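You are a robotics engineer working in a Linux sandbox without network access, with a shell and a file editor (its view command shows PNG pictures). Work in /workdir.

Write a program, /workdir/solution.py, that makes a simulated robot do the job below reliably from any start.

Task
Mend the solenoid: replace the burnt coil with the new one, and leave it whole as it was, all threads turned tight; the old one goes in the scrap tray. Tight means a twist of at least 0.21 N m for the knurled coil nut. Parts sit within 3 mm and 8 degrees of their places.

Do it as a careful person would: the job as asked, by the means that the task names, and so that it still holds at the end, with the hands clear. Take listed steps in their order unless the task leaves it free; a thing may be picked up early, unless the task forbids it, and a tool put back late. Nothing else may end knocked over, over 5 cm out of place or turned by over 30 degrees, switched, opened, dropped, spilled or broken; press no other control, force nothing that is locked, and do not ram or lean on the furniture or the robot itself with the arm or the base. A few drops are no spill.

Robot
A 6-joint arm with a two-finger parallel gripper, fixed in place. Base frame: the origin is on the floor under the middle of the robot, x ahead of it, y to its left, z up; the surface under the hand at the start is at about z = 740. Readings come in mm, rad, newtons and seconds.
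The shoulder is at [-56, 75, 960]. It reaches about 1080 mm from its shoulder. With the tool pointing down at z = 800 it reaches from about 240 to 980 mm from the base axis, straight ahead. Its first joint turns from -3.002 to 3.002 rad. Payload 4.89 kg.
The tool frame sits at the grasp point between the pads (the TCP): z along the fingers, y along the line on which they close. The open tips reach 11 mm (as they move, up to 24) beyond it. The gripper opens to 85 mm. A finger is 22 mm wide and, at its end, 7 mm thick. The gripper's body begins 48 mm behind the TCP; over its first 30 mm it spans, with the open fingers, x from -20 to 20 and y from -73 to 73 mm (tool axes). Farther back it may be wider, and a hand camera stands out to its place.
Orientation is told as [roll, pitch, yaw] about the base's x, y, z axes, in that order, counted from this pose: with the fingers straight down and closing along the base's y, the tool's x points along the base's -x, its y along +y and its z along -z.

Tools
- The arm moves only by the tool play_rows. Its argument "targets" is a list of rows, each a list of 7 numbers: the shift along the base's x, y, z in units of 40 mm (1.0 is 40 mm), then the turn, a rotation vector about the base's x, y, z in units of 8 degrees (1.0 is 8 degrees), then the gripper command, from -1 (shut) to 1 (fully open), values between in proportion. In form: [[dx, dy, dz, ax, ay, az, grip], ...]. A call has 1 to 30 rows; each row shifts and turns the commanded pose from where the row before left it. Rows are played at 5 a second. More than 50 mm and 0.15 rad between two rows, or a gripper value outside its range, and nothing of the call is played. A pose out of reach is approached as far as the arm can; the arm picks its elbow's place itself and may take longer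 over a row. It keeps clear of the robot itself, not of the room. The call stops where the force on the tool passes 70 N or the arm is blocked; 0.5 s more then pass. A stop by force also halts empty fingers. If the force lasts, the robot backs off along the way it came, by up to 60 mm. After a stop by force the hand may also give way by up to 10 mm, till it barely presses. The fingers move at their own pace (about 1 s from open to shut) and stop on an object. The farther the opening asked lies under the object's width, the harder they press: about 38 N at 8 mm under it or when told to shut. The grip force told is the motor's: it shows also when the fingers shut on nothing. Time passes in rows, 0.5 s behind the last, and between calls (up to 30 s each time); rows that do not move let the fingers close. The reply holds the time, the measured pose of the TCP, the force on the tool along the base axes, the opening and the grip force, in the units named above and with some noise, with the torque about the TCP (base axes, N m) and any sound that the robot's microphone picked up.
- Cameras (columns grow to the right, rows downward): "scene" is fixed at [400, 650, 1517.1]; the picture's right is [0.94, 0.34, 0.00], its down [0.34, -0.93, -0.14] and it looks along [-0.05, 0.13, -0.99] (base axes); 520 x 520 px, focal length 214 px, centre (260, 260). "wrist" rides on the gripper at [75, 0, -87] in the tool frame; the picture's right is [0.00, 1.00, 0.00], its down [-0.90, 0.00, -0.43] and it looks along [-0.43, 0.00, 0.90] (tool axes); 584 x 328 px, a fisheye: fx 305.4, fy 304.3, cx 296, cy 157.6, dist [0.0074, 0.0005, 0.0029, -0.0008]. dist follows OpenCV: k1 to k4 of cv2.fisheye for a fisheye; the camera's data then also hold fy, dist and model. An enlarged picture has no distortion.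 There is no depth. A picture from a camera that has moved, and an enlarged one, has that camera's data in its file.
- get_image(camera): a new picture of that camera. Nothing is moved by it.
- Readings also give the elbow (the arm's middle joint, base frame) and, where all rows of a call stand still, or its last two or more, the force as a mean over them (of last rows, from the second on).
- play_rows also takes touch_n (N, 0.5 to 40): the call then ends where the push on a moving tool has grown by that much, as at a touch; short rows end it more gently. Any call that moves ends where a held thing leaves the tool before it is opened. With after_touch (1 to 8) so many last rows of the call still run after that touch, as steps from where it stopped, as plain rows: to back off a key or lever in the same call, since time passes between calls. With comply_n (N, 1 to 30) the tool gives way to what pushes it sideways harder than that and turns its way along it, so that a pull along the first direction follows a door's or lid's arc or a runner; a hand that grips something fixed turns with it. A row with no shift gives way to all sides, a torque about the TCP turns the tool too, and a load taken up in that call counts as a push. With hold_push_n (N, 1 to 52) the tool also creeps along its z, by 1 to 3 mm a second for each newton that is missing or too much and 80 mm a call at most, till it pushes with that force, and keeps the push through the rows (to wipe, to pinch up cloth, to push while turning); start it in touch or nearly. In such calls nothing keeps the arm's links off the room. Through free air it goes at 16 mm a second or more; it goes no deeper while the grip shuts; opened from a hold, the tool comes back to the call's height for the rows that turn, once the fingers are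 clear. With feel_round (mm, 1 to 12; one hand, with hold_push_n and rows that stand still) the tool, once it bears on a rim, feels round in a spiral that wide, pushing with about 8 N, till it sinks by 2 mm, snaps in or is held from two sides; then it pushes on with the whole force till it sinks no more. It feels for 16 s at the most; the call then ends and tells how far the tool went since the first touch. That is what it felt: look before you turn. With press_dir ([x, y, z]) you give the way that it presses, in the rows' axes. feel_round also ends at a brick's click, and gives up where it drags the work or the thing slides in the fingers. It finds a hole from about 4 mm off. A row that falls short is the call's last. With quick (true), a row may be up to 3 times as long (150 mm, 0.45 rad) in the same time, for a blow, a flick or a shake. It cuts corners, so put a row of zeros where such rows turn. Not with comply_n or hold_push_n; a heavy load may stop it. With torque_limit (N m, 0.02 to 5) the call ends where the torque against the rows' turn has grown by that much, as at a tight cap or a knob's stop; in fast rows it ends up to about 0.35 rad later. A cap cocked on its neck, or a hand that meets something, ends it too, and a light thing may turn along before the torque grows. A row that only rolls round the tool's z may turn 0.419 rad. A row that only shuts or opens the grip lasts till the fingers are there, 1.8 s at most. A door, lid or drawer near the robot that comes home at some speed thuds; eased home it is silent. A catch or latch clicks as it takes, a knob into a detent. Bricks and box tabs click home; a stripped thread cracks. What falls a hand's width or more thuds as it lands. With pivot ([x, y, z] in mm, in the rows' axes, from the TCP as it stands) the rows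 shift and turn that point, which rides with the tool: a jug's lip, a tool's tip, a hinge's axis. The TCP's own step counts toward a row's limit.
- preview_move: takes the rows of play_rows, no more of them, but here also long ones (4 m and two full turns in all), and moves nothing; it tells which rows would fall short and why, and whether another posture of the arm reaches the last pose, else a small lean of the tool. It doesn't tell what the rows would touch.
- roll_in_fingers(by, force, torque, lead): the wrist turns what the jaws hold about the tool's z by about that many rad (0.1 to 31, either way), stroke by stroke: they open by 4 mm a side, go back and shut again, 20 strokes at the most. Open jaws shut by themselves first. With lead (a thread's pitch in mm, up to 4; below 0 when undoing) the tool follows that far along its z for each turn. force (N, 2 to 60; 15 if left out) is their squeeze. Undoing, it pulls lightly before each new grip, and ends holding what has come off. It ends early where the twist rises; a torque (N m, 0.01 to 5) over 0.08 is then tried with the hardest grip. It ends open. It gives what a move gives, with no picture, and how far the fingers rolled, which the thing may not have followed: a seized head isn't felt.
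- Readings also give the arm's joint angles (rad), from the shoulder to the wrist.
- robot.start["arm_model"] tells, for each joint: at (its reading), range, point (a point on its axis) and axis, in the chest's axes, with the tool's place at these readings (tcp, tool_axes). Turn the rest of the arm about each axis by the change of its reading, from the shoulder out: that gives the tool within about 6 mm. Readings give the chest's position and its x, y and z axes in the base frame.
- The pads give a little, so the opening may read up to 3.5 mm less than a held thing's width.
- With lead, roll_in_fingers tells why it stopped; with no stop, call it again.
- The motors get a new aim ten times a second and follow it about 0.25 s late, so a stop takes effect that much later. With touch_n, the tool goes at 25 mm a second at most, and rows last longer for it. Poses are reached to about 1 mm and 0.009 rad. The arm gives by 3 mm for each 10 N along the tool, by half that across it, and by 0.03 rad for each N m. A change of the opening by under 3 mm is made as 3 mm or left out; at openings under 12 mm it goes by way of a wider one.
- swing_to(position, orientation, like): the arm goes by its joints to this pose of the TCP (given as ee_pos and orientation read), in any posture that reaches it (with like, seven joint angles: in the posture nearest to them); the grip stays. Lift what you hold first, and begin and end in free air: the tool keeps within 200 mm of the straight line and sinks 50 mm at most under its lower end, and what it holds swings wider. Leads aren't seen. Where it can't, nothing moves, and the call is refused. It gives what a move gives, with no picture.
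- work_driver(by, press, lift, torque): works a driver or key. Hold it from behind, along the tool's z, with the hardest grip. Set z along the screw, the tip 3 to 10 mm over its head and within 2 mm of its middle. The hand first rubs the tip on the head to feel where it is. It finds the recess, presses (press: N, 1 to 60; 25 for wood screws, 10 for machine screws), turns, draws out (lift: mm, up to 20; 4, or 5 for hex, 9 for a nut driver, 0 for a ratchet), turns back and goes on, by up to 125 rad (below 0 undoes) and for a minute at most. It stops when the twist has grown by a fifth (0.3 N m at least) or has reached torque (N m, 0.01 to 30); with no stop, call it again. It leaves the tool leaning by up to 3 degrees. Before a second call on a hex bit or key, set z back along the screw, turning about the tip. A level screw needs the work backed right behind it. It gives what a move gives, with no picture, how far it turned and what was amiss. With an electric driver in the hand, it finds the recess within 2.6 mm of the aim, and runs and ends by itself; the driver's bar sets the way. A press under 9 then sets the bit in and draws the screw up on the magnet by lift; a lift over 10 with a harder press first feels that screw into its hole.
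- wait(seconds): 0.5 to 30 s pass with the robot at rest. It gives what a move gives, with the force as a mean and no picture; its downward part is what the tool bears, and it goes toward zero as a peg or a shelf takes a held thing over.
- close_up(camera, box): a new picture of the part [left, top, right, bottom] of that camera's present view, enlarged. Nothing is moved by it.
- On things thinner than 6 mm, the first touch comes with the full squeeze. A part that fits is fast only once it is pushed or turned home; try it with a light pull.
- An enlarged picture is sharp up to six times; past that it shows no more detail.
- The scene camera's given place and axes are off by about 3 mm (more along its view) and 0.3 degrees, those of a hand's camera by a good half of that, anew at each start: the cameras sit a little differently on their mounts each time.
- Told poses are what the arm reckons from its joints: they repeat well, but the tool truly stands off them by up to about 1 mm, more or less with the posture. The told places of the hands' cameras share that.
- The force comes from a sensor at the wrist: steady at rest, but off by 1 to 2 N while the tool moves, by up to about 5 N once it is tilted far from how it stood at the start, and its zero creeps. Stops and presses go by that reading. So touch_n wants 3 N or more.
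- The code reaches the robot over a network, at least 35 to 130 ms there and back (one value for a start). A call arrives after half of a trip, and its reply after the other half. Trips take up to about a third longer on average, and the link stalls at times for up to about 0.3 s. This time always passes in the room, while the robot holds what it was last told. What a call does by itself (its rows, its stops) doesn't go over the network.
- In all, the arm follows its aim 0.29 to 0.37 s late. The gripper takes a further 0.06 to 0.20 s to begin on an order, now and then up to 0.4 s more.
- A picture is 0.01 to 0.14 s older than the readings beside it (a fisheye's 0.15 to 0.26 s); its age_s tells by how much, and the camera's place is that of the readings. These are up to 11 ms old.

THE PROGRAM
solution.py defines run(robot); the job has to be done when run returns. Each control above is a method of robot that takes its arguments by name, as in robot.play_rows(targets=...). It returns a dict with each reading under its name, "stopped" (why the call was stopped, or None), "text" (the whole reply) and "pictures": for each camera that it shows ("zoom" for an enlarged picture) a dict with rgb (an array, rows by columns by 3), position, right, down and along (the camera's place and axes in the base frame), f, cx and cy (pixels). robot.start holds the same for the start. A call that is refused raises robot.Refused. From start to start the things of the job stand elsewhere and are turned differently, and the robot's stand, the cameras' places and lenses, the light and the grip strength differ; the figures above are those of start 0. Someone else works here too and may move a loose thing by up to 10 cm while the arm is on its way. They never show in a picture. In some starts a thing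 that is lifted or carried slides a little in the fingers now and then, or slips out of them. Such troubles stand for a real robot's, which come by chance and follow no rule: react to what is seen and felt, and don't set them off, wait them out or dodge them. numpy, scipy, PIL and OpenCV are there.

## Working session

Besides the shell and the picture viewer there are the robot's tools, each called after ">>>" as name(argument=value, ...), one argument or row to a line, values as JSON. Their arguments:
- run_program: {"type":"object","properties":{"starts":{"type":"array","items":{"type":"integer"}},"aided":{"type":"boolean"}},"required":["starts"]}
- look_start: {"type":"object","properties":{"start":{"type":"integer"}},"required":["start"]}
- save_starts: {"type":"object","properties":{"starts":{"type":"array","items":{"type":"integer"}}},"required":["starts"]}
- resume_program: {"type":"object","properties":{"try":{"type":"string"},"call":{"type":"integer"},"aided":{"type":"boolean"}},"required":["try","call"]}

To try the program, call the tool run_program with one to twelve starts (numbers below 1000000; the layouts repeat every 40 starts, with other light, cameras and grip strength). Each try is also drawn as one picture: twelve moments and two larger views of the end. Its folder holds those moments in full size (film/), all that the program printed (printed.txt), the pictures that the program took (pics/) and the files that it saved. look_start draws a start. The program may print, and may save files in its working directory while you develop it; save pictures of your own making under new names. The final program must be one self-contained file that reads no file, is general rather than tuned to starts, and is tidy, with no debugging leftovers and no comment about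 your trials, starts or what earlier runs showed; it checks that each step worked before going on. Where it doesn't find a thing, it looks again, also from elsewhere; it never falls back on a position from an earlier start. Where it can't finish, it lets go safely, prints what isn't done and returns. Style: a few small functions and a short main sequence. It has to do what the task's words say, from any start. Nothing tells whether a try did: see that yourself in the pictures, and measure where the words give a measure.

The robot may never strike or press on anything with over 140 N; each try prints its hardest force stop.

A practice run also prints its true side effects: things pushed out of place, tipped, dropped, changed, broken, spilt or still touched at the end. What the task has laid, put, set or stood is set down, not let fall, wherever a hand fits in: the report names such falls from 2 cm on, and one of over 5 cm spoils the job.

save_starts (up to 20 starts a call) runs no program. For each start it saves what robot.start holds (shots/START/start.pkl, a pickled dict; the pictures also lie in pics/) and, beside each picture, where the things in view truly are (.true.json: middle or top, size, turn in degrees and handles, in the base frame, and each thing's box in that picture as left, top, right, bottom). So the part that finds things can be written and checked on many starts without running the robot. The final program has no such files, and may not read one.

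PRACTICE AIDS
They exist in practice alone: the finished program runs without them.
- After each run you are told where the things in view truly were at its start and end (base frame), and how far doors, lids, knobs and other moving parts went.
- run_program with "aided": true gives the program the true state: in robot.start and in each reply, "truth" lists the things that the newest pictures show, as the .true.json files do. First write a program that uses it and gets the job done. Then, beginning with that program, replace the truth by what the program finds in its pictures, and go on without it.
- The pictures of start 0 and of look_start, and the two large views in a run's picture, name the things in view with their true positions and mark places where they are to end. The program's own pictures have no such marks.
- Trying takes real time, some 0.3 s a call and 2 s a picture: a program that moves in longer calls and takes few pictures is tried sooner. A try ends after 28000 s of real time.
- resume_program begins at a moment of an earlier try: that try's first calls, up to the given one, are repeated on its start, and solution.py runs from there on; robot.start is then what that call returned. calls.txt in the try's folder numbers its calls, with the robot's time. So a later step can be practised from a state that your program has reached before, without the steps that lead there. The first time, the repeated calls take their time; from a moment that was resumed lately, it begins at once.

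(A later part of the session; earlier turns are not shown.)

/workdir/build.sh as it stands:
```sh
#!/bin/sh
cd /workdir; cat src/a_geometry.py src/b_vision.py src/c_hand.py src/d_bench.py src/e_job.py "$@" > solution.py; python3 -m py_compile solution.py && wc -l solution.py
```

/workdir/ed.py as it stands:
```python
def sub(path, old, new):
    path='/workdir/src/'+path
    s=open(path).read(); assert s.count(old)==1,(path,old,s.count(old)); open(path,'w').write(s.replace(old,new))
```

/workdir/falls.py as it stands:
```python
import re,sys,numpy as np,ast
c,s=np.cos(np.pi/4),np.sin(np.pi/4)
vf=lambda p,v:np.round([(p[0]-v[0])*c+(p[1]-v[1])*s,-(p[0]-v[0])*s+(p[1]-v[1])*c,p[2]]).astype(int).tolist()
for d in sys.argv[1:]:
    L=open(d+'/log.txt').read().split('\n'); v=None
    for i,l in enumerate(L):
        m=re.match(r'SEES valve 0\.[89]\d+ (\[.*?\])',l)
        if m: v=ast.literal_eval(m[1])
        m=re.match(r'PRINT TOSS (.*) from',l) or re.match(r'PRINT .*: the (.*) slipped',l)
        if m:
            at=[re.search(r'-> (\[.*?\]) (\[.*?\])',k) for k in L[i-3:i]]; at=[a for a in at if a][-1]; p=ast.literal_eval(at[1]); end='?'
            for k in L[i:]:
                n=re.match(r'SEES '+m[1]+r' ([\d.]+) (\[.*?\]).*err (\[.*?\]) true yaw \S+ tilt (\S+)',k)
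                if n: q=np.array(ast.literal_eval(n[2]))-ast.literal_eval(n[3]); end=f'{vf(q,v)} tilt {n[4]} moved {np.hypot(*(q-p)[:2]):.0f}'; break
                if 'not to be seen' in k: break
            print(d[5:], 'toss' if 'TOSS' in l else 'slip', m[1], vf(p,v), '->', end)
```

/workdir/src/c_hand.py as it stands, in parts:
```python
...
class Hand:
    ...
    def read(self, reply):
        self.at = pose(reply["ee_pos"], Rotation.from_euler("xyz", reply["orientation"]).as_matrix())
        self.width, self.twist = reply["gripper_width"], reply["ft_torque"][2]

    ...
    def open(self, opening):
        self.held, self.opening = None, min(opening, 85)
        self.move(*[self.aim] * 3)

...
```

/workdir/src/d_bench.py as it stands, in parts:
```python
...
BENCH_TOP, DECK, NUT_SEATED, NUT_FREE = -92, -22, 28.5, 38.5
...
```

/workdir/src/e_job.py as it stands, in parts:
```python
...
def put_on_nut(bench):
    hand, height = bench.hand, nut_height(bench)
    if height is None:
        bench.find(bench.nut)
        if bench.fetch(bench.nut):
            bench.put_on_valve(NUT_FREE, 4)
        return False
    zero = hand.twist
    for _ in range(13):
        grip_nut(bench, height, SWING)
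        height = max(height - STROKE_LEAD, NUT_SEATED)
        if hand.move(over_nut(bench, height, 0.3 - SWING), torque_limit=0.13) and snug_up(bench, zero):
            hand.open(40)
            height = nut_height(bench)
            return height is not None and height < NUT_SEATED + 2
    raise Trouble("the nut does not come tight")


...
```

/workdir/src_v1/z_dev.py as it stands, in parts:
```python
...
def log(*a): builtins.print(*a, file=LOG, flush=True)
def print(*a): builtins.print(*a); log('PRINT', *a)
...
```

View /workdir/runs/022_start3/film.png

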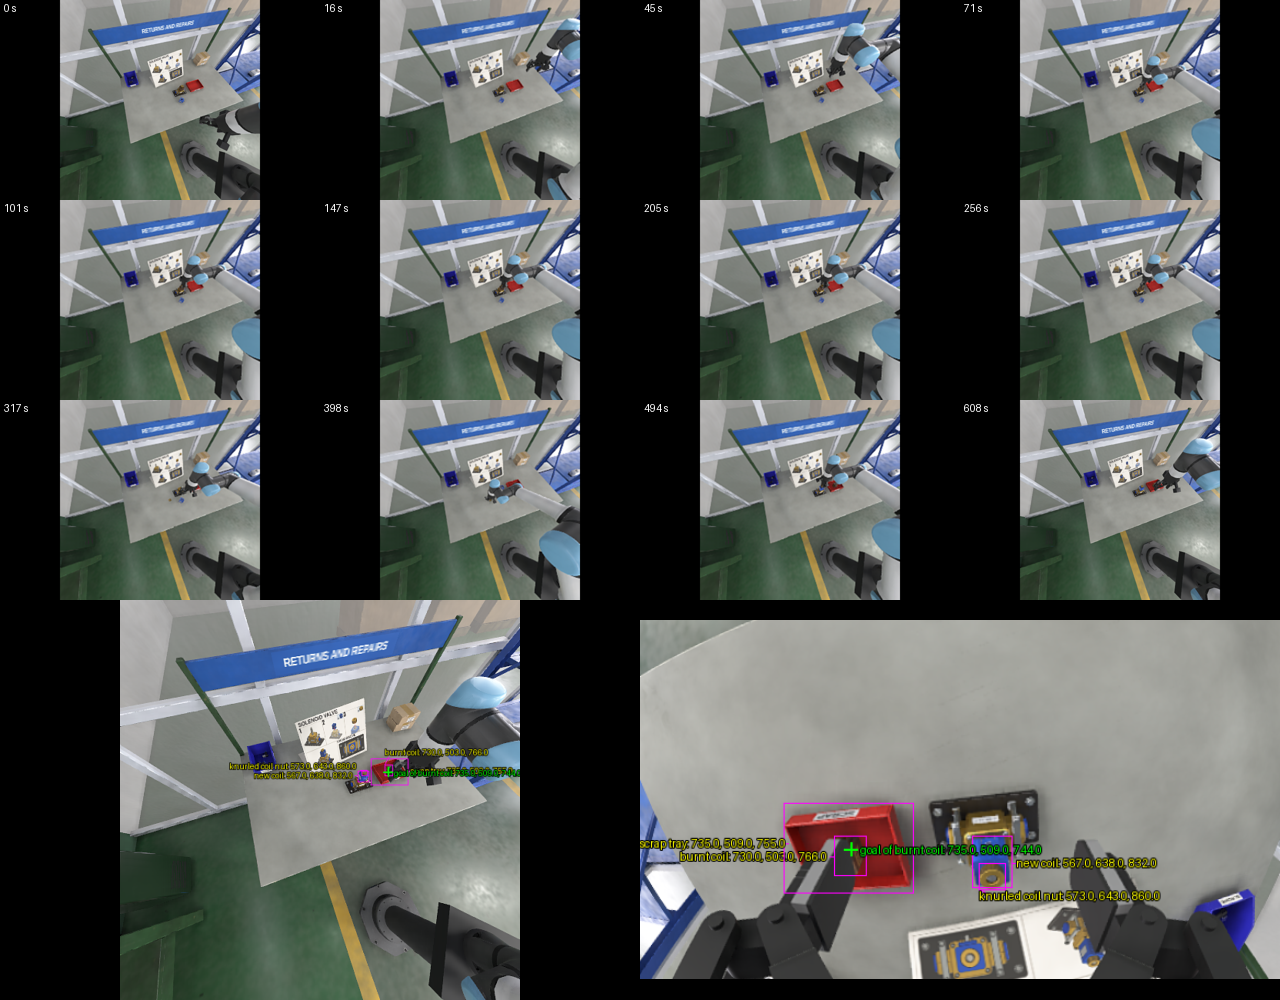

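```bash
cd /workdir && tail -32 runs/022_start12/log.txt | cut -c1-230; for r in runs/022*; do grep "SEES coil nut" $r/log.txt | tail -1 | cut -c1-120; done; sed -n '20,60p' runs/022_start12/log.txt | cut -c1-220
```

```text
 #231 535.5 n=3 d=[0.0, 0.0, 0.0] r=[0.0, -0.0, 0.0]  -> [538.6, 607.7, 881.8] [0.0, 0.0, -3.103] F[-0.33, -2.28, -0.05] T-0.01 w27.9 g40.8 
 #232 542.1 n=30 d=[0.0, 0.3, -1.0] r=[-0.0, 0.0, -4.03] {'torque_limit': 0.13} -> [538.0, 607.9, 880.6] [0.0, 0.0, -0.847] F[-1.2, -3.1, 0.0] T0.04 w27.9 g41.1 
 #233 543.8 n=5 d=[0.2, 0.3, -0.1] r=[-0.0, 0.0, -0.67] {'torque_limit': 0.13} -> [537.9, 609.0, 880.7] [0.0, 0.0, -1.33] F[-0.5, 1.3, -0.4] T-0.04 w27.9 g41.2 {'stopped in row 5': 'the torque grew by the amount asked; the command
 #234 544.8 n=2 d=[0.0, 0.0, 0.0] r=[0.0, 0.0, -0.01]  -> [538.0, 609.0, 880.7] [-0.002, 0.0, -1.344] F[1.7, 3.4, 0.0] T0.03 w27.9 g40.5 
 #235 545.9 n=2 d=[0.0, 0.0, 0.0] r=[0.0, 0.0, -0.01]  -> [538.0, 609.0, 880.7] [-0.001, 0.002, -1.358] F[1.5, 3.8, -0.1] T0.04 w27.9 g41.1 
 #236 547.0 n=2 d=[0.0, 0.0, 0.0] r=[0.0, 0.0, -0.02]  -> [538.0, 609.0, 880.7] [-0.002, 0.002, -1.37] F[1.0, 3.1, 0.2] T0.04 w27.9 g40.4 
 #237 548.0 n=2 d=[0.0, 0.0, 0.0] r=[0.0, -0.0, -0.02]  -> [538.0, 608.9, 880.7] [0.0, 0.005, -1.386] F[1.6, 3.5, -0.2] T0.05 w27.9 g40.6 
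 #238 549.1 n=2 d=[0.0, 0.0, 0.0] r=[-0.0, 0.0, -0.02]  -> [538.0, 608.9, 880.7] [0.0, 0.0, -1.402] F[1.2, 3.6, -0.5] T0.02 w27.6 g40.7 
 #239 550.2 n=2 d=[0.0, 0.0, 0.0] r=[-0.0, 0.0, -0.01]  -> [538.0, 608.9, 880.7] [0.0, 0.003, -1.416] F[1.9, 3.3, -0.2] T0.15 w27.6 g40.3 
 #240 551.2 n=2 d=[0.0, 0.0, 0.0] r=[0.0, -0.0, -0.01]  -> [538.0, 608.7, 880.8] [0.002, 0.005, -1.429] F[1.8, 3.3, -0.2] T0.16 w27.6 g41.1 
 #241 552.3 n=2 d=[0.0, 0.0, 0.0] r=[-0.0, -0.0, -0.01]  -> [538.1, 608.7, 880.7] [0.0, 0.002, -1.442] F[1.4, 2.7, -0.5] T0.15 w27.6 g40.5 
 #242 553.4 n=2 d=[0.0, 0.0, 0.0] r=[0.0, -0.0, -0.01]  -> [538.1, 608.6, 880.7] [0.0, 0.0, -1.456] F[0.5, 0.2, -0.2] T0.14 w27.6 g41.4 
 #243 554.5 n=2 d=[0.0, 0.0, 0.0] r=[0.0, 0.0, -0.02]  -> [538.1, 608.7, 880.7] [0.0, 0.002, -1.468] F[0.5, 0.4, -0.3] T0.18 w27.6 g40.8 
 #244 555.6 n=2 d=[0.0, 0.0, 0.0] r=[0.0, 0.0, -0.02]  -> [538.1, 608.8, 880.7] [0.002, 0.002, -1.485] F[0.9, 0.3, -0.3] T0.26 w27.6 g40.7 
 #245 556.6 n=2 d=[0.0, 0.0, 0.0] r=[0.0, -0.0, -0.02]  -> [538.1, 608.6, 880.7] [0.002, 0.003, -1.499] F[2.5, 3.1, 0.0] T0.16 w27.6 g40.9 
 #246 557.7 n=2 d=[0.0, 0.0, 0.0] r=[-0.0, -0.0, -0.01]  -> [538.1, 608.7, 880.7] [0.002, -0.003, -1.517] F[0.8, -0.1, 0.0] T0.26 w27.6 g40.9 
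 #247 558.8 n=2 d=[0.0, 0.0, 0.0] r=[0.0, -0.0, -0.01]  -> [538.2, 608.7, 880.7] [0.002, -0.002, -1.527] F[1.0, 0.1, -0.3] T0.21 w27.9 g40.6 
 #248 559.8 n=2 d=[0.0, 0.0, 0.0] r=[0.0, -0.0, -0.02]  -> [538.2, 608.8, 880.7] [0.002, -0.002, -1.546] F[0.4, -0.2, 0.5] T0.26 w27.9 g40.3 
 #249 560.9 n=2 d=[0.0, 0.0, 0.0] r=[0.0, -0.0, -0.02]  -> [538.2, 608.6, 880.7] [0.002, 0.0, -1.557] F[2.0, 2.1, 0.1] T0.26 w27.9 g40.3 
 #250 561.9 n=2 d=[0.0, 0.0, 0.0] r=[0.0, -0.0, -0.02]  -> [538.2, 608.6, 880.7] [0.002, 0.0, -1.576] F[0.9, -0.1, 0.1] T0.23 w27.9 g40.7 
 #251 563.0 n=2 d=[0.0, 0.0, 0.0] r=[-0.0, 0.0, -0.01]  -> [538.2, 608.7, 880.7] [0.002, 0.0, -1.588] F[0.4, -0.5, 0.3] T0.24 w27.9 g41.3 
 #252 564.1 n=2 d=[0.0, 0.0, 0.0] r=[0.0, -0.0, -0.02]  -> [538.2, 608.7, 880.7] [0.002, 0.0, -1.608] F[0.6, 0.1, -0.3] T0.24 w27.9 g40.7 
 #253 565.7 n=3 d=[0.0, 0.0, 0.0] r=[-0.0, -0.0, 0.0]  -> [537.6, 607.9, 880.7] [0.002, 0.0, -1.616] F[0.19, -0.08, -0.33] T0.0 w40.4 g0.1 
 #254 567.9 n=4 d=[0.0, 0.0, 36.0] r=[0.0, 0.0, -0.0] {'touch_n': 25} -> [537.9, 608.2, 916.7] [0.004, 0.002, -1.616] F[0.2, -0.5, -0.9] T-0.02 w40.4 g0.0 
 #255 571.9 n=17 d=[0.6, 0.4, 8.5] r=[-0.0, 0.0, 2.29]  -> [537.6, 608.0, 924.8] [-0.003, -0.005, 0.681] F[-0.1, 0.1, -0.8] T-0.01 w40.4 g0.0 
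 #256 573.6 n=2 d=[0.0, 0.0, 0.0] r=[-0.0, -0.0, 0.0]  -> [537.6, 608.0, 924.7] [-0.003, -0.004, 0.681] F[0.15, 0.08, -0.64] T-0.01 w85.2 g0.0 
 #257 close_up {'camera': 'wrist', 'box': [220, 92, 370, 242]}
SEES coil nut 0.772 [538.6, 608.8, 861.5] yaw 45.3 z-axis [0.0, 0.0, 1.0] err [1.6, 0.8, 1.5] true yaw 102.0 tilt 0 cpu 0.0
STEP withdraw
 #258 576.2 n=9 d=[-108.0, -122.0, 135.2] r=[-0.0, 0.0, 0.0]  -> [429.9, 485.4, 1060.4] [0.002, 0.0, 0.681] F[0.3, 0.2, -0.9] T-0.01 w85.2 g0.0 
PRINT The solenoid is mended.
PRINT calls 258 time 576.2
SEES coil nut 0.784 [643.7, 500.6, 861.8] yaw 44.9 z-axis [0.0, 0.0, 1.0] err [0.7, -1.4, 1.8] true yaw 112.0 tilt 0 cpu
SEES coil nut 0.772 [538.6, 608.8, 861.5] yaw 45.3 z-axis [0.0, 0.0, 1.0] err [1.6, 0.8, 1.5] true yaw 102.0 tilt 0 cpu 
SEES coil nut 0.776 [573.3, 643.0, 862.2] yaw 45.1 z-axis [0.0, 0.0, 1.0] err [0.3, -0.0, 2.2] true yaw 112.0 tilt 0 cpu
SEES coil nut 0.776 [571.9, 643.3, 862.3] yaw 45.2 z-axis [0.0, 0.0, 1.0] err [-1.1, 0.3, 2.3] true yaw 111.0 tilt 0 cpu
 #16 19.6 n=2 d=[0.0, 0.0, 0.0] r=[-0.0, 0.0, -0.0]  -> [538.4, 607.7, 924.9] [0.002, -0.004, 0.681] F[0.14, -0.05, 0.09] T0.0 w85.2 g0.0 
 #17 close_up {'camera': 'wrist', 'box': [196, 43, 392, 238]}
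SEES valve 0.918 [540.3, 608.6, 829.7] yaw 45.6 z-axis [0.0, 0.0, 1.0] err [3.0, 0.2, -2.3] true yaw -45.0 tilt 0 cpu 0.6
 #18 23.4 n=12 d=[1.9, 0.9, -6.7] r=[-0.0, 0.0, -1.57]  -> [540.4, 609.0, 918.4] [0.004, 0.004, -0.892] F[0.3, -0.2, -0.4] T-0.01 w85.2 g0.0 
 #19 24.4 n=2 d=[0.0, 0.0, 0.0] r=[0.0, 0.0, -0.0]  -> [540.8, 609.0, 917.8] [0.004, 0.004, -0.888] F[0.36, -0.14, -0.22] T-0.01 w85.2 g0.0 
 #20 close_up {'camera': 'wrist', 'box': [193, 44, 393, 244]}
SEES valve 0.916 [537.8, 607.4, 830.8] yaw 45.5 z-axis [0.0, 0.0, 1.0] err [0.5, -0.9, -1.2] true yaw -45.0 tilt 0 cpu 0.1
 #21 25.6 n=2 d=[0.0, 0.0, 0.0] r=[0.0, -0.0, 0.0]  -> [540.8, 609.0, 917.9] [0.004, 0.004, -0.888] F[0.32, -0.16, -0.23] T-0.01 w85.2 g0.0 
 #22 close_up {'camera': 'wrist', 'box': [212, 89, 363, 239]}
SEES coil nut 0.987 [537.6, 607.8, 860.4] yaw 46.9 z-axis [0.0, 0.0, 1.0] err [0.6, -0.2, 0.4] true yaw -45.0 tilt 0 cpu 0.0
 #23 31.2 n=24 d=[-2.8, -1.5, 1.2] r=[-0.0, -0.01, 3.14]  -> [538.8, 607.1, 920.4] [-0.004, 0.0, 2.253] F[0.0, -0.1, -0.1] T-0.03 w85.2 g0.1 
 #24 32.3 n=2 d=[0.0, 0.0, 0.0] r=[0.0, -0.0, 0.0]  -> [538.8, 607.2, 920.5] [-0.004, 0.0, 2.251] F[0.13, 0.05, -0.15] T-0.02 w85.2 g0.1 
 #25 close_up {'camera': 'wrist', 'box': [197, 45, 395, 243]}
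SEES valve 0.911 [539.4, 609.9, 831.1] yaw 45.0 z-axis [0.0, 0.0, 1.0] err [2.1, 1.6, -0.9] true yaw -45.0 tilt 0 cpu 0.1
 #26 33.5 n=2 d=[0.0, 0.0, 0.0] r=[0.0, -0.0, -0.0]  -> [538.8, 607.2, 920.5] [-0.004, 0.0, 2.251] F[0.11, 0.06, -0.15] T-0.02 w85.2 g0.0 
 #27 close_up {'camera': 'wrist', 'box': [217, 92, 364, 240]}
SEES coil nut 0.981 [539.5, 609.8, 860.2] yaw 48.3 z-axis [0.0, 0.0, 1.0] err [2.5, 1.8, 0.2] true yaw -45.0 tilt 0 cpu 0.0
 #28 36.7 n=12 d=[-0.2, 1.6, -18.2] r=[-0.0, 0.0, -1.57]  -> [538.6, 608.2, 902.1] [-0.002, -0.002, 0.684] F[0.2, 0.0, 0.2] T-0.01 w0.0 g29.1 
 #29 39.3 n=16 d=[0.0, 0.0, -24.4] r=[0.0, 0.0, 0.0] {'touch_n': 3} -> [538.4, 608.3, 890.7] [-0.002, 0.0, 0.686] F[0.0, 0.1, 0.7] T-0.01 w0.0 g31.0 {'stopped in row 10': 'the force on the tool changed by as much as was 
 #30 40.5 n=2 d=[0.0, 0.0, 15.0] r=[0.0, -0.0, -0.0] {'touch_n': 25} -> [538.1, 607.9, 905.8] [-0.002, -0.002, 0.686] F[0.2, -0.5, -0.7] T-0.03 w0.0 g29.8 
 #31 42.6 n=7 d=[0.3, 0.6, 154.5] r=[0.0, 0.0, -0.0]  -> [538.4, 608.4, 1060.4] [-0.002, -0.002, 0.686] F[0.3, 0.3, -0.8] T-0.02 w0.0 g28.8 
 #32 45.0 n=2 d=[0.0, 0.0, 0.0] r=[0.0, -0.0, -0.0]  -> [538.4, 608.4, 1060.4] [-0.002, 0.0, 0.686] F[0.39, 0.14, -0.63] T-0.02 w85.2 g0.0 
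 #33 get_image {'camera': 'wrist'}
 #34 46.2 n=2 d=[0.0, 0.0, 0.0] r=[-0.0, 0.0, 0.0]  -> [538.4, 608.4, 1060.4] [-0.002, 0.0, 0.686] F[0.38, 0.15, -0.63] T-0.03 w85.2 g0.0 
 #35 close_up {'camera': 'wrist', 'box': [353, 0, 446, 88]}
SEES new coil 0.951 [411.9, 679.5, 759.4] yaw -80.9 z-axis [0.01, 0.01, 1.0] err [0.7, -0.1, -2.7] true yaw -172.0 tilt 0 cpu 1.6
 #36 50.2 n=8 d=[-126.5, 70.9, -135.1] r=[0.0, 0.0, 0.18]  -> [411.3, 679.7, 925.1] [-0.003, 0.002, 0.857] F[0.3, -0.4, 0.5] T-0.01 w85.2 g0.0 
 #37 51.3 n=2 d=[0.0, 0.0, 0.0] r=[-0.0, 0.0, -0.0]  -> [411.6, 679.6, 925.5] [-0.001, 0.002, 0.857] F[0.53, -0.36, 0.4] T-0.01 w85.2 g0.0 
 #38 close_up {'camera': 'wrist', 'box': [222, 37, 367, 183]}
SEES new coil 0.954 [412.9, 680.3, 761.8] yaw -81.3 z-axis [-0.01, 0.0, 1.0] err [1.8, 0.7, -0.3] true yaw -172.0 tilt 0 cpu 1.5
STEP take_off_nut
 #39 54.7 n=6 d=[126.9, -70.8, -0.1] r=[0.0, -0.0, -0.18]  -> [538.8, 608.8, 925.2] [0.007, 0.005, 0.686] F[0.1, -0.1, 0.2] T0.0 w85.2 g0.0 
 #40 55.8 n=2 d=[0.0, 0.0, 0.0] r=[-0.0, 0.0, -0.0]  -> [538.7, 608.9, 925.3] [0.005, 0.003, 0.687] F[-0.06, -0.02, 0.15] T-0.01 w85.2 g0.0 
 #41 close_up {'camera': 'wrist', 'box': [219, 90, 369, 239]}
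SEES coil nut 0.955 [538.6, 608.8, 860.5] yaw 45.3 z-axis [0.0, 0.0, 1.0] err [1.6, 0.8, 0.5] true yaw -45.0 tilt 0 cpu 0.0
 #42 57.9 n=3 d=[0.0, 0.0, 0.0] r=[-0.0, 0.0, -0.0]  -> [538.7, 609.0, 925.3] [0.005, 0.003, 0.687] F[-0.08, -0.02, 0.16] T-0.01 w40.4 g0.2 
 #43 62.4 n=19 d=[-0.1, -0.1, -20.8] r=[-0.01, -0.0, -2.5]  -> [538.6, 609.3, 904.3] [-0.002, 0.002, -1.817] F[0.1, -0.5, 0.3] T-0.01 w40.4 g0.0 
 #44 64.1 n=5 d=[-0.0, -0.1, -23.9] r=[-0.0, -0.0, 0.0] {'touch_n': 6} -> [538.6, 609.4, 879.6] [-0.002, 0.0, -1.815] F[0.3, -0.4, 0.6] T0.01 w40.4 g0.0 
 #45 64.9 n=1 d=[-0.0, -0.2, 0.3] r=[-0.0, -0.0, -0.0]  -> [538.7, 609.4, 881.2] [-0.002, 0.002, -1.815] F[0.3, -0.2, 0.2] T0.0 w40.4 g0.0 
 #46 66.8 n=3 d=[0.0, 0.0, 0.0] r=[-0.0, -0.0, 0.0]  -> [538.6, 609.4, 881.3] [-0.002, 0.002, -1.815] F[-0.12, -0.07, 0.47] T-0.03 w27.9 g40.7 
 #47 68.3 n=5 d=[0.0, 0.0, 8.0] r=[-0.0, 0.0, 0.0] {'touch_n': 8} -> [538.6, 609.4, 881.3] [-0.004, 0.002, -1.815] F[-1.2, -1.3, 0.3] T-0.01 w27.9 g40.5 {'stopped in row 5': 'the force on the tool changed by as much as w
```

```bash
cd /workdir && cat > tight.py <<'E'
import sys,re,glob
for d in sys.argv[1:]:
    try: L=open(d+'/log.txt').read().split('\n')
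    except: continue
    idx=[i for i,l in enumerate(L) if 'the torque grew' in l]
    if not idx: continue
    i=idx[-1]; tw=[]; g=None
    for l in L[i+1:]:
        m=re.search(r' T(-?[\d.]+) w([\d.]+) g([\d.]+)',l)
        if not m or float(m[2])>32: break
        tw.append(float(m[1])); g=m[3]
    z=re.search(r' T(-?[\d.]+) w',l)
    ys=[re.search(r'true yaw (-?[\d.]+)',l) for l in L if l.startswith('SEES coil nut')]
    ys=[y[1] for y in ys if y][-2:]
    print(d[5:], 'g',g,'zero',z and z[1], 'yaws',ys, 'diff', len(ys)==2 and (float(ys[1])-float(ys[0]))%360, [t for t in tw if t>0.1])
E
python3 tight.py runs/01[4-9]* runs/02*; cat runs/022_start12/calls.txt | tail -5; ls runs/022_start12
```

```text
014_start1 g 39.7 zero 0.0 yaws ['-45.0', '-28.0'] diff 17.0 [0.29, 0.27, 0.34]
015_start0 g 37.9 zero -0.01 yaws ['94.0', '112.0'] diff 18.0 [0.14, 0.21, 0.25, 0.22, 0.25, 0.25, 0.21, 0.21, 0.31, 0.29, 0.29, 0.32]
015_start3 g 40.1 zero 0.0 yaws ['-60.0', '-42.0'] diff 18.0 [0.17, 0.21, 0.24, 0.27, 0.29, 0.2, 0.27, 0.27, 0.21, 0.23, 0.27]
015_start5 g 35.5 zero 0.01 yaws ['60.0', '78.0'] diff 18.0 [0.17, 0.2, 0.16, 0.24, 0.3, 0.27, 0.19, 0.26, 0.25, 0.23, 0.27]
015_start6 g 45.1 zero 0.04 yaws ['22.0', '40.0'] diff 18.0 [0.12, 0.12, 0.15, 0.17, 0.15, 0.19, 0.14, 0.22, 0.25, 0.3, 0.3, 0.23, 0.36, 0.33]
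016_start10 g 36.0 zero -0.01 yaws ['30.0', '48.0'] diff 18.0 [0.18, 0.19, 0.2, 0.2, 0.26, 0.31, 0.32]
016_start2 g 41.7 zero 0.01 yaws ['30.0', '48.0'] diff 18.0 [0.21, 0.14, 0.11, 0.2, 0.33, 0.24, 0.33]
016_start4 g 35.7 zero 0.02 yaws ['39.0', '56.0'] diff 17.0 [0.28, 0.36, 0.3, 0.35]
016_start6 g 44.9 zero 0.01 yaws ['36.0', '54.0'] diff 18.0 [0.14, 0.16, 0.23, 0.25, 0.28, 0.31, 0.32, 0.31, 0.34, 0.35]
016_start7 g 39.8 zero 0.01 yaws ['21.0', '12.0'] diff 351.0 [0.14, 0.16, 0.29, 0.25, 0.3, 0.19, 0.26, 0.21, 0.29, 0.25, 0.3]
016_start8 g 44.0 zero 0.0 yaws ['28.0', '46.0'] diff 18.0 [0.13, 0.12, 0.17, 0.25, 0.26, 0.3, 0.29, 0.23, 0.19, 0.2, 0.3]
016_start9 g 42.1 zero 0.02 yaws ['30.0', '48.0'] diff 18.0 [0.19, 0.26, 0.25, 0.33, 0.35]
022_start11 g 41.5 zero 0.0 yaws ['94.0', '112.0'] diff 18.0 [0.13, 0.23, 0.3, 0.3, 0.3, 0.33, 0.33]
022_start12 g 40.7 zero 0.0 yaws ['84.0', '102.0'] diff 18.0 [0.15, 0.16, 0.15, 0.14, 0.18, 0.26, 0.16, 0.26, 0.21, 0.26, 0.26, 0.23, 0.24, 0.24]
022_start13 g 44.0 zero 0.01 yaws ['94.0', '112.0'] diff 18.0 [0.21, 0.24, 0.23, 0.29, 0.29, 0.25, 0.3, 0.33, 0.34]
022_start3 g 40.9 zero 0.0 yaws ['93.0', '111.0'] diff 18.0 [0.17, 0.22, 0.15, 0.26, 0.22, 0.28, 0.27, 0.27, 0.3, 0.28, 0.27]
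254 567.9 s play_rows
255 571.9 s play_rows
256 573.6 s play_rows
257 573.6 s close_up
258 576.2 s play_rows
calls.txt
film
film.png
log.txt
pics
printed.txt
s006.jpg
s009.jpg
s014.jpg
s017.jpg
s020.jpg
s022.jpg
s025.jpg
s027.jpg
s035.jpg
s038.jpg
s041.jpg
s113.jpg
s116.jpg
s120.jpg
s134.jpg
s137.jpg
s140.jpg
s144.jpg
s152.jpg
s159.jpg
s162.jpg
s165.jpg
s169.jpg
s177.jpg
s184.jpg
s257.jpg
solution.py
```

```bash
cd /workdir && python3 - <<'E'
from ed import sub
sub('e_job.py','height < NUT_SEATED + 2','height < NUT_SEATED + 4.5')
E
./build.sh src/z_dev.py src/z_stress.py
```

```text
715 solution.py
```

>>> run_program(
  starts=[14,15,16,17],
  aided=true,
)

```text
start 14: the program ran to its end; ended at 1139 s after 679 calls; force stops 0; side effects: none; picture: runs/023_start14/film.png
truly, at the start (base frame, mm): new coil middle [499.0, 518.0, 762.0], turned 155.0 degrees; knurled coil nut middle [608.0, 467.0, 860.0], turned -45.0 degrees; burnt coil middle [603.0, 461.0, 832.0], turned -45.0 degrees; scrap tray top [771.0, 332.0, 744.0], turned -45.0 degrees
truly, at the end (base frame, mm): new coil middle [602.0, 461.0, 832.0], turned -45.0 degrees; knurled coil nut middle [608.0, 467.0, 871.0], turned -140.0 degrees; burnt coil middle [764.0, 328.0, 766.0], turned -60.0 degrees; scrap tray top [771.0, 332.0, 744.0], turned -45.0 degrees; scrap tray middle [771.0, 332.0, 755.0], turned -45.0 degrees
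toss: the burnt coil slipped out of the fingers
TOSS burnt coil from 88 mm
RECOVERED 54
TOSS new coil from 106 mm
fit_new_coil: the new coil is no longer there
RECOVERED 131
TOSS new coil from 92 mm
RECOVERED 117
TOSS new coil from 145 mm
fit_new_coil: the new coil slipped out of the fingers
RECOVERED 147
toss: the coil nut slipped out of the fingers
TOSS coil nut from 126 mm
RECOVERED 35
TOSS coil nut from 132 mm
RECOVERED 45
TOSS coil nut from 114 mm
RECOVERED 34
TOSS coil nut from 133 mm
RECOVERED 36
calls 679 time 1138.7

start 15: the program ran to its end; ended at 1200 s after 656 calls; force stops 0; side effects: none; picture: runs/023_start15/film.png
truly, at the start (base frame, mm): new coil middle [386.0, 706.0, 762.0], turned 116.0 degrees; knurled coil nut middle [679.0, 537.0, 860.0], turned -45.0 degrees; burnt coil middle [674.0, 532.0, 832.0], turned -45.0 degrees; scrap tray top [841.0, 403.0, 744.0], turned -45.0 degrees
truly, at the end (base frame, mm): new coil middle [674.0, 532.0, 832.0], turned -45.0 degrees; knurled coil nut middle [679.0, 537.0, 871.0], turned 20.0 degrees; burnt coil middle [838.0, 395.0, 764.0], turned -149.0 degrees; scrap tray top [841.0, 403.0, 744.0], turned -45.0 degrees; scrap tray middle [841.0, 403.0, 755.0], turned -45.0 degrees
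TOSS burnt coil from 109 mm
RECOVERED 61
TOSS new coil from 106 mm
RECOVERED 127
TOSS new coil from 115 mm
RECOVERED 160
TOSS new coil from 132 mm
RECOVERED 81
TOSS coil nut from 111 mm
RECOVERED 48
TOSS coil nut from 92 mm
RECOVERED 48
TOSS coil nut from 129 mm
RECOVERED 82
TOSS coil nut from 96 mm
RECOVERED 50
calls 656 time 1200.4

start 16: the program ran to its end; ended at 416 s after 254 calls; force stops 0; side effects: none; picture: runs/023_start16/film.png
truly, at the start (base frame, mm): new coil middle [455.0, 558.0, 762.0], turned -34.0 degrees; knurled coil nut middle [537.0, 679.0, 860.0], turned -45.0 degrees; burnt coil middle [532.0, 674.0, 832.0], turned -45.0 degrees; scrap tray top [700.0, 544.0, 744.0], turned -45.0 degrees
truly, at the end (base frame, mm): new coil middle [583.0, 920.0, 767.0], turned 32.0 degrees; knurled coil nut middle [392.0, 744.0, 746.0], turned 93.0 degrees; burnt coil middle [700.0, 543.0, 766.0], turned -32.0 degrees; scrap tray top [700.0, 544.0, 744.0], turned -45.0 degrees; scrap tray middle [700.0, 544.0, 755.0], turned -45.0 degrees
TOSS burnt coil from 124 mm
RECOVERED 56
TOSS new coil from 98 mm
fit_new_coil: the place is out of reach
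fit_new_coil: the place is out of reach
fit_new_coil: the place is out of reach
fit_new_coil: the place is out of reach
LOST 30
calls 254 time 415.5

start 17: the program ran to its end; ended at 1185 s after 699 calls; force stops 0; side effects: none; picture: runs/023_start17/film.png
truly, at the start (base frame, mm): new coil middle [487.0, 699.0, 762.0], turned 28.0 degrees; knurled coil nut middle [573.0, 573.0, 860.0], turned -45.0 degrees; burnt coil middle [567.0, 567.0, 832.0], turned -45.0 degrees; scrap tray top [735.0, 438.0, 744.0], turned -45.0 degrees
truly, at the end (base frame, mm): new coil middle [567.0, 567.0, 832.0], turned -44.0 degrees; knurled coil nut middle [573.0, 573.0, 871.0], turned -174.0 degrees; burnt coil middle [747.0, 418.0, 766.0], turned -153.0 degrees; scrap tray top [735.0, 438.0, 744.0], turned -45.0 degrees; scrap tray middle [735.0, 438.0, 755.0], turned -45.0 degrees
TOSS burnt coil from 111 mm
scrap_old_coil: the fingers missed the burnt coil
RECOVERED 85
TOSS new coil from 88 mm
RECOVERED 91
toss: the new coil slipped out of the fingers
TOSS new coil from 77 mm
RECOVERED 90
TOSS new coil from 84 mm
RECOVERED 208
TOSS coil nut from 142 mm
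seat_nut: the coil nut slipped out of the fingers
RECOVERED 67
TOSS coil nut from 134 mm
RECOVERED 36
TOSS coil nut from 150 mm
RECOVERED 35
TOSS coil nut from 142 mm
seat_nut: the coil nut slipped out of the fingers
RECOVERED 64
calls 699 time 1184.5
```

```bash
cd /workdir && python3 falls.py runs/023_start1[4-7]; grep -n "TOSS new" runs/023_start16/log.txt; tail -42 runs/023_start16/log.txt | cut -c1-200
```

```text
023_start14 slip burnt coil [-78, 10, 914] -> [-103, -40, 758] tilt 90 moved 56
023_start14 toss burnt coil [-77, 40, 919] -> [-116, -55, 760] tilt 0 moved 103
023_start14 toss new coil [28, 102, 868] -> [-6, 164, 759] tilt 90 moved 70
023_start14 toss new coil [-90, 6, 901] -> [-73, -65, 764] tilt 90 moved 73
023_start14 toss new coil [78, 124, 820] -> [76, 143, 769] tilt 55 moved 19
023_start14 slip new coil [-133, 7, 840] -> [-69, 99, 761] tilt 180 moved 112
023_start14 slip coil nut [-58, 109, 811] -> [-29, 110, 746] tilt 0 moved 28
023_start14 toss coil nut [-125, 12, 831] -> [-109, -36, 746] tilt 0 moved 51
023_start14 toss coil nut [-131, 2, 825] -> [-95, 15, 746] tilt 0 moved 39
023_start14 toss coil nut [-112, -17, 814] -> [-118, -18, 746] tilt 0 moved 6
023_start14 toss coil nut [-105, 82, 813] -> [-106, 86, 746] tilt 0 moved 4
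023_start15 toss burnt coil [-25, 106, 835] -> [4, 183, 754] tilt 90 moved 83
023_start15 toss new coil [-19, 103, 861] -> [97, 24, 760] tilt 180 moved 140
023_start15 toss new coil [-105, 49, 862] -> [1, 161, 760] tilt 90 moved 154
023_start15 toss new coil [-1, 130, 815] -> [-54, 172, 756] tilt 53 moved 67
023_start15 toss coil nut [-99, 53, 862] -> [-157, 32, 746] tilt 0 moved 62
023_start15 toss coil nut [-52, 76, 881] -> [-123, 72, 746] tilt 0 moved 72
023_start15 toss coil nut [-117, 58, 836] -> [-91, 65, 754] tilt 90 moved 27
023_start15 toss coil nut [-39, 87, 869] -> [-111, 134, 746] tilt 0 moved 86
023_start16 toss burnt coil [36, 118, 836] -> [154, 125, 766] tilt 180 moved 118
023_start16 toss new coil [62, 72, 855] -> [208, 142, 771] tilt 90 moved 162
023_start17 toss burnt coil [25, 107, 868] -> [-94, 121, 774] tilt 153 moved 120
023_start17 toss new coil [21, 85, 887] -> [119, 227, 766] tilt 53 moved 173
023_start17 slip new coil [1, -1, 912] -> [0, 0, 832] tilt 0 moved 1
023_start17 toss new coil [-63, 42, 920] -> [-90, 193, 766] tilt 90 moved 153
023_start17 toss new coil [-60, 57, 902] -> [-210, 21, 760] tilt 90 moved 154
023_start17 toss coil nut [-65, 124, 795] -> [-46, 99, 746] tilt 0 moved 32
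023_start17 slip coil nut [-44, 98, 787] -> [-46, 100, 746] tilt 0 moved 3
023_start17 toss coil nut [-12, 133, 798] -> [-33, 143, 746] tilt 0 moved 24
023_start17 toss coil nut [-148, 23, 795] -> [-151, 25, 746] tilt 0 moved 3
023_start17 toss coil nut [-19, 140, 804] -> [-31, 121, 746] tilt 0 moved 23
023_start17 slip coil nut [-29, 121, 789] -> [-32, 119, 746] tilt 0 moved 4
212:PRINT TOSS new coil from 98 mm
 #221 preview would fall short: row 1, 2 (row 1: joint 3 at its end (1 is at the shoulder); short by 49.0 mm and 0.035 rad; no clear posture reaches the last pose f
 #222 preview would fall short: row 1, 2 (row 1: joint 3 at its end (1 is at the shoulder); short by 45.0 mm and 0.035 rad; no clear posture reaches the last pose f
 #223 preview would fall short: row 1, 2 (row 1: joint 3 at its end (1 is at the shoulder); short by 34.0 mm and 0.035 rad; no clear posture reaches the last pose f
 #224 preview would fall short: row 1, 2 (row 1: joint 3 at its end (1 is at the shoulder); short by 19.0 mm and 0.017 rad; no clear posture reaches the last pose f
 #225 preview would fall short: row 2 (row 2: joint 3 at its end (1 is at the shoulder); short by 96.0 mm and 0.175 rad; no clear posture reaches the last pose from
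 #226 preview would fall short: row 2 (row 2: joint 3 at its end (1 is at the shoulder); short by 66.0 mm and 0.157 rad; no clear posture reaches the last pose from
 #227 preview would fall short: row 2 (row 2: joint 3 at its end (1 is at the shoulder); short by 25.0 mm and 0.07 rad; no clear posture reaches the last pose from 
PRINT fit_new_coil: the place is out of reach
 #228 405.3 n=1 d=[-0.3, 0.2, 0.0] r=[0.0, -0.0, 0.0]  -> [481.2, 758.1, 925.0] [0.0, 0.002, 0.761] F[-0.6, 0.2, 0.0] T0.02 w85.2 g0.1 
 #229 406.4 n=2 d=[0.0, 0.0, 0.0] r=[-0.0, 0.0, 0.0]  -> [481.2, 758.1, 925.0] [0.0, 0.002, 0.761] F[-0.75, 0.18, -0.11] T0.01 w85.2 g0.0 
 #230 close_up {'camera': 'wrist', 'box': [283, 215, 388, 319]}
SEES new coil 0.949 [584.1, 918.7, 756.5] yaw -164.3 z-axis [-0.54, 0.84, 0.0] err [1.1, -1.3, -3.0] true yaw 32.0 tilt 90 cpu 1.5
 #231 preview would fall short: row 1, 2 (row 1: joint 3 at its end (1 is at the shoulder); short by 64.0 mm and 0.0 rad; no clear posture reaches the last pose fro
 #232 preview would fall short: row 1, 2 (row 1: joint 3 at its end (1 is at the shoulder); short by 60.0 mm and 0.017 rad; no clear posture reaches the last pose f
 #233 preview would fall short: row 1, 2 (row 1: joint 3 at its end (1 is at the shoulder); short by 56.0 mm and 0.017 rad; no clear posture reaches the last pose f
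 #234 preview would fall short: row 1, 2 (row 1: joint 3 at its end (1 is at the shoulder); short by 49.0 mm and 0.035 rad; no clear posture reaches the last pose f
 #235 preview would fall short: row 1, 2 (row 1: joint 3 at its end (1 is at the shoulder); short by 44.0 mm and 0.035 rad; no clear posture reaches the last pose f
 #236 preview would fall short: row 1, 2 (row 1: joint 3 at its end (1 is at the shoulder); short by 34.0 mm and 0.035 rad; no clear posture reaches the last pose f
 #237 preview would fall short: row 1, 2 (row 1: joint 3 at its end (1 is at the shoulder); short by 19.0 mm and 0.017 rad; no clear posture reaches the last pose f
 #238 preview would fall short: row 2 (row 2: joint 3 at its end (1 is at the shoulder); short by 97.0 mm and 0.175 rad; no clear posture reaches the last pose from
 #239 preview would fall short: row 2 (row 2: joint 3 at its end (1 is at the shoulder); short by 66.0 mm and 0.157 rad; no clear posture reaches the last pose from
 #240 preview would fall short: row 2 (row 2: joint 3 at its end (1 is at the shoulder); short by 25.0 mm and 0.07 rad; no clear posture reaches the last pose from 
PRINT fit_new_coil: the place is out of reach
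 #241 409.6 n=1 d=[0.5, -0.1, 0.0] r=[0.0, -0.0, -0.0]  -> [482.4, 757.7, 924.9] [0.0, 0.002, 0.761] F[-0.9, 0.2, 0.0] T0.03 w85.2 g0.0 
 #242 410.7 n=2 d=[0.0, 0.0, 0.0] r=[-0.0, -0.0, -0.0]  -> [482.3, 757.7, 925.0] [0.0, 0.002, 0.761] F[-0.83, 0.23, -0.02] T0.03 w85.2 g0.1 
 #243 close_up {'camera': 'wrist', 'box': [284, 214, 388, 319]}
SEES new coil 0.949 [583.9, 918.9, 756.5] yaw -164.7 z-axis [-0.54, 0.84, 0.0] err [1.0, -1.1, -3.1] true yaw 32.0 tilt 90 cpu 1.5
 #244 preview would fall short: row 1, 2 (row 1: joint 3 at its end (1 is at the shoulder); short by 64.0 mm and 0.0 rad; no clear posture reaches the last pose fro
 #245 preview would fall short: row 1, 2 (row 1: joint 3 at its end (1 is at the shoulder); short by 60.0 mm and 0.017 rad; no clear posture reaches the last pose f
 #246 preview would fall short: row 1, 2 (row 1: joint 3 at its end (1 is at the shoulder); short by 56.0 mm and 0.017 rad; no clear posture reaches the last pose f
 #247 preview would fall short: row 1, 2 (row 1: joint 3 at its end (1 is at the shoulder); short by 49.0 mm and 0.035 rad; no clear posture reaches the last pose f
 #248 preview would fall short: row 1, 2 (row 1: joint 3 at its end (1 is at the shoulder); short by 44.0 mm and 0.035 rad; no clear posture reaches the last pose f
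 #249 preview would fall short: row 1, 2 (row 1: joint 3 at its end (1 is at the shoulder); short by 33.0 mm and 0.035 rad; no clear posture reaches the last pose f
 #250 preview would fall short: row 1, 2 (row 1: joint 3 at its end (1 is at the shoulder); short by 19.0 mm and 0.017 rad; no clear posture reaches the last pose f
 #251 preview would fall short: row 2 (row 2: joint 3 at its end (1 is at the shoulder); short by 96.0 mm and 0.175 rad; no clear posture reaches the last pose from
 #252 preview would fall short: row 2 (row 2: joint 3 at its end (1 is at the shoulder); short by 66.0 mm and 0.157 rad; no clear posture reaches the last pose from
 #253 preview would fall short: row 2 (row 2: joint 3 at its end (1 is at the shoulder); short by 25.0 mm and 0.07 rad; no clear posture reaches the last pose from 
PRINT fit_new_coil: the place is out of reach
PRINT LOST 30
STEP withdraw
 #254 415.5 n=9 d=[-96.3, -151.7, 135.0] r=[0.0, -0.0, -0.0]  -> [386.0, 606.3, 1060.5] [0.002, 0.0, 0.761] F[-1.0, 0.9, 0.3] T0.01 w85.2 g0.1 
PRINT calls 254 time 415.5
```

View /workdir/runs/023_start16/film.png

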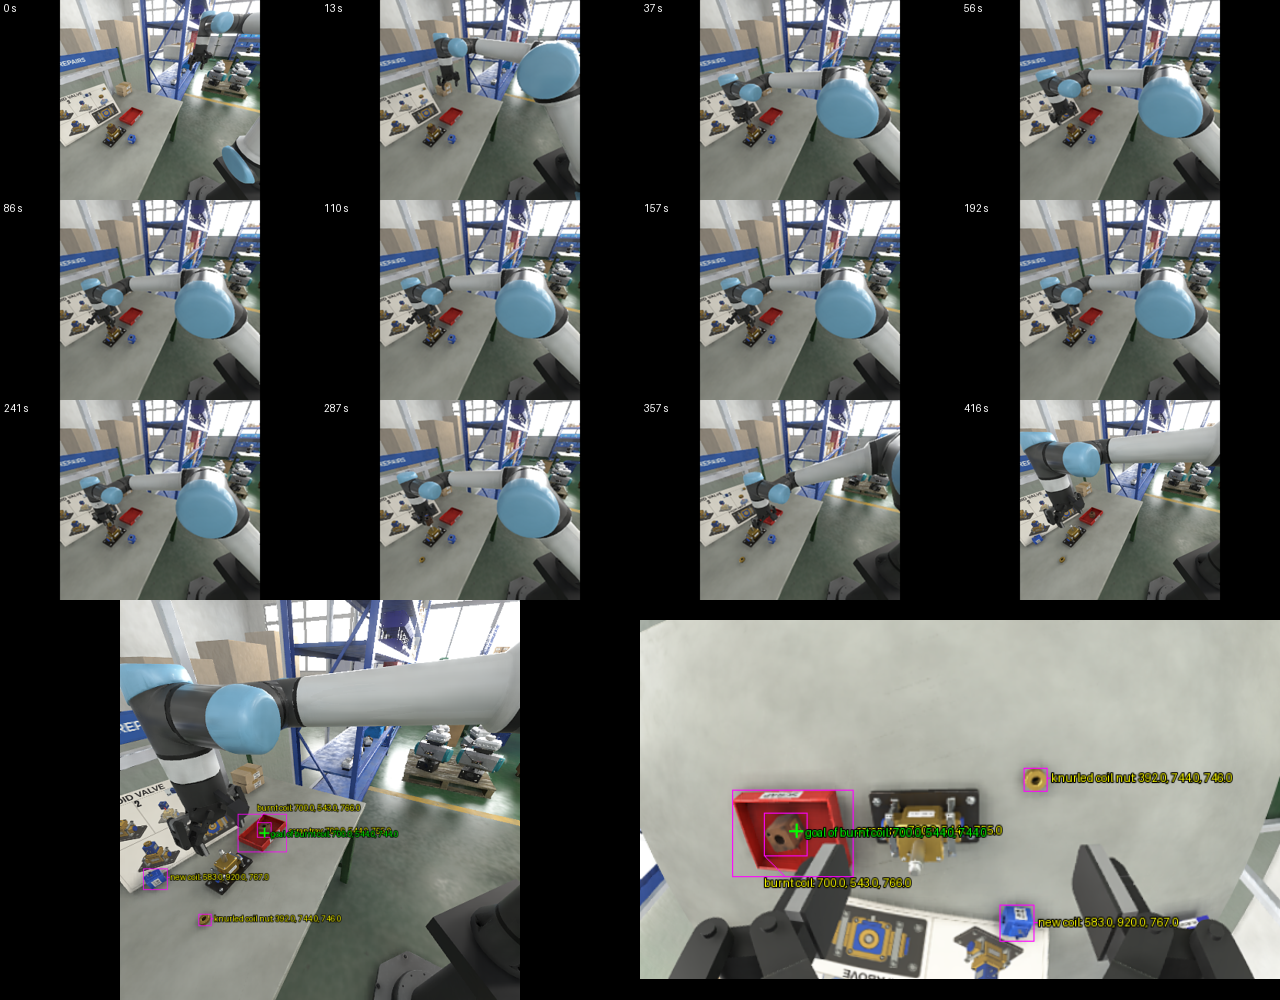

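```bash
cd /workdir && python3 falls.py runs/01[2-9]* runs/02[0-2]* 2>/dev/null | grep slip; cat falls.py
```

```text
import re,sys,numpy as np,ast
c,s=np.cos(np.pi/4),np.sin(np.pi/4)
vf=lambda p,v:np.round([(p[0]-v[0])*c+(p[1]-v[1])*s,-(p[0]-v[0])*s+(p[1]-v[1])*c,p[2]]).astype(int).tolist()
for d in sys.argv[1:]:
    L=open(d+'/log.txt').read().split('\n'); v=None
    for i,l in enumerate(L):
        m=re.match(r'SEES valve 0\.[89]\d+ (\[.*?\])',l)
        if m: v=ast.literal_eval(m[1])
        m=re.match(r'PRINT TOSS (.*) from',l) or re.match(r'PRINT .*: the (.*) slipped',l)
        if m:
            at=[re.search(r'-> (\[.*?\]) (\[.*?\])',k) for k in L[i-3:i]]; at=[a for a in at if a][-1]; p=ast.literal_eval(at[1]); end='?'
            for k in L[i:]:
                n=re.match(r'SEES '+m[1]+r' ([\d.]+) (\[.*?\]).*err (\[.*?\]) true yaw \S+ tilt (\S+)',k)
                if n: q=np.array(ast.literal_eval(n[2]))-ast.literal_eval(n[3]); end=f'{vf(q,v)} tilt {n[4]} moved {np.hypot(*(q-p)[:2]):.0f}'; break
                if 'not to be seen' in k: break
            print(d[5:], 'toss' if 'TOSS' in l else 'slip', m[1], vf(p,v), '->', end)
```

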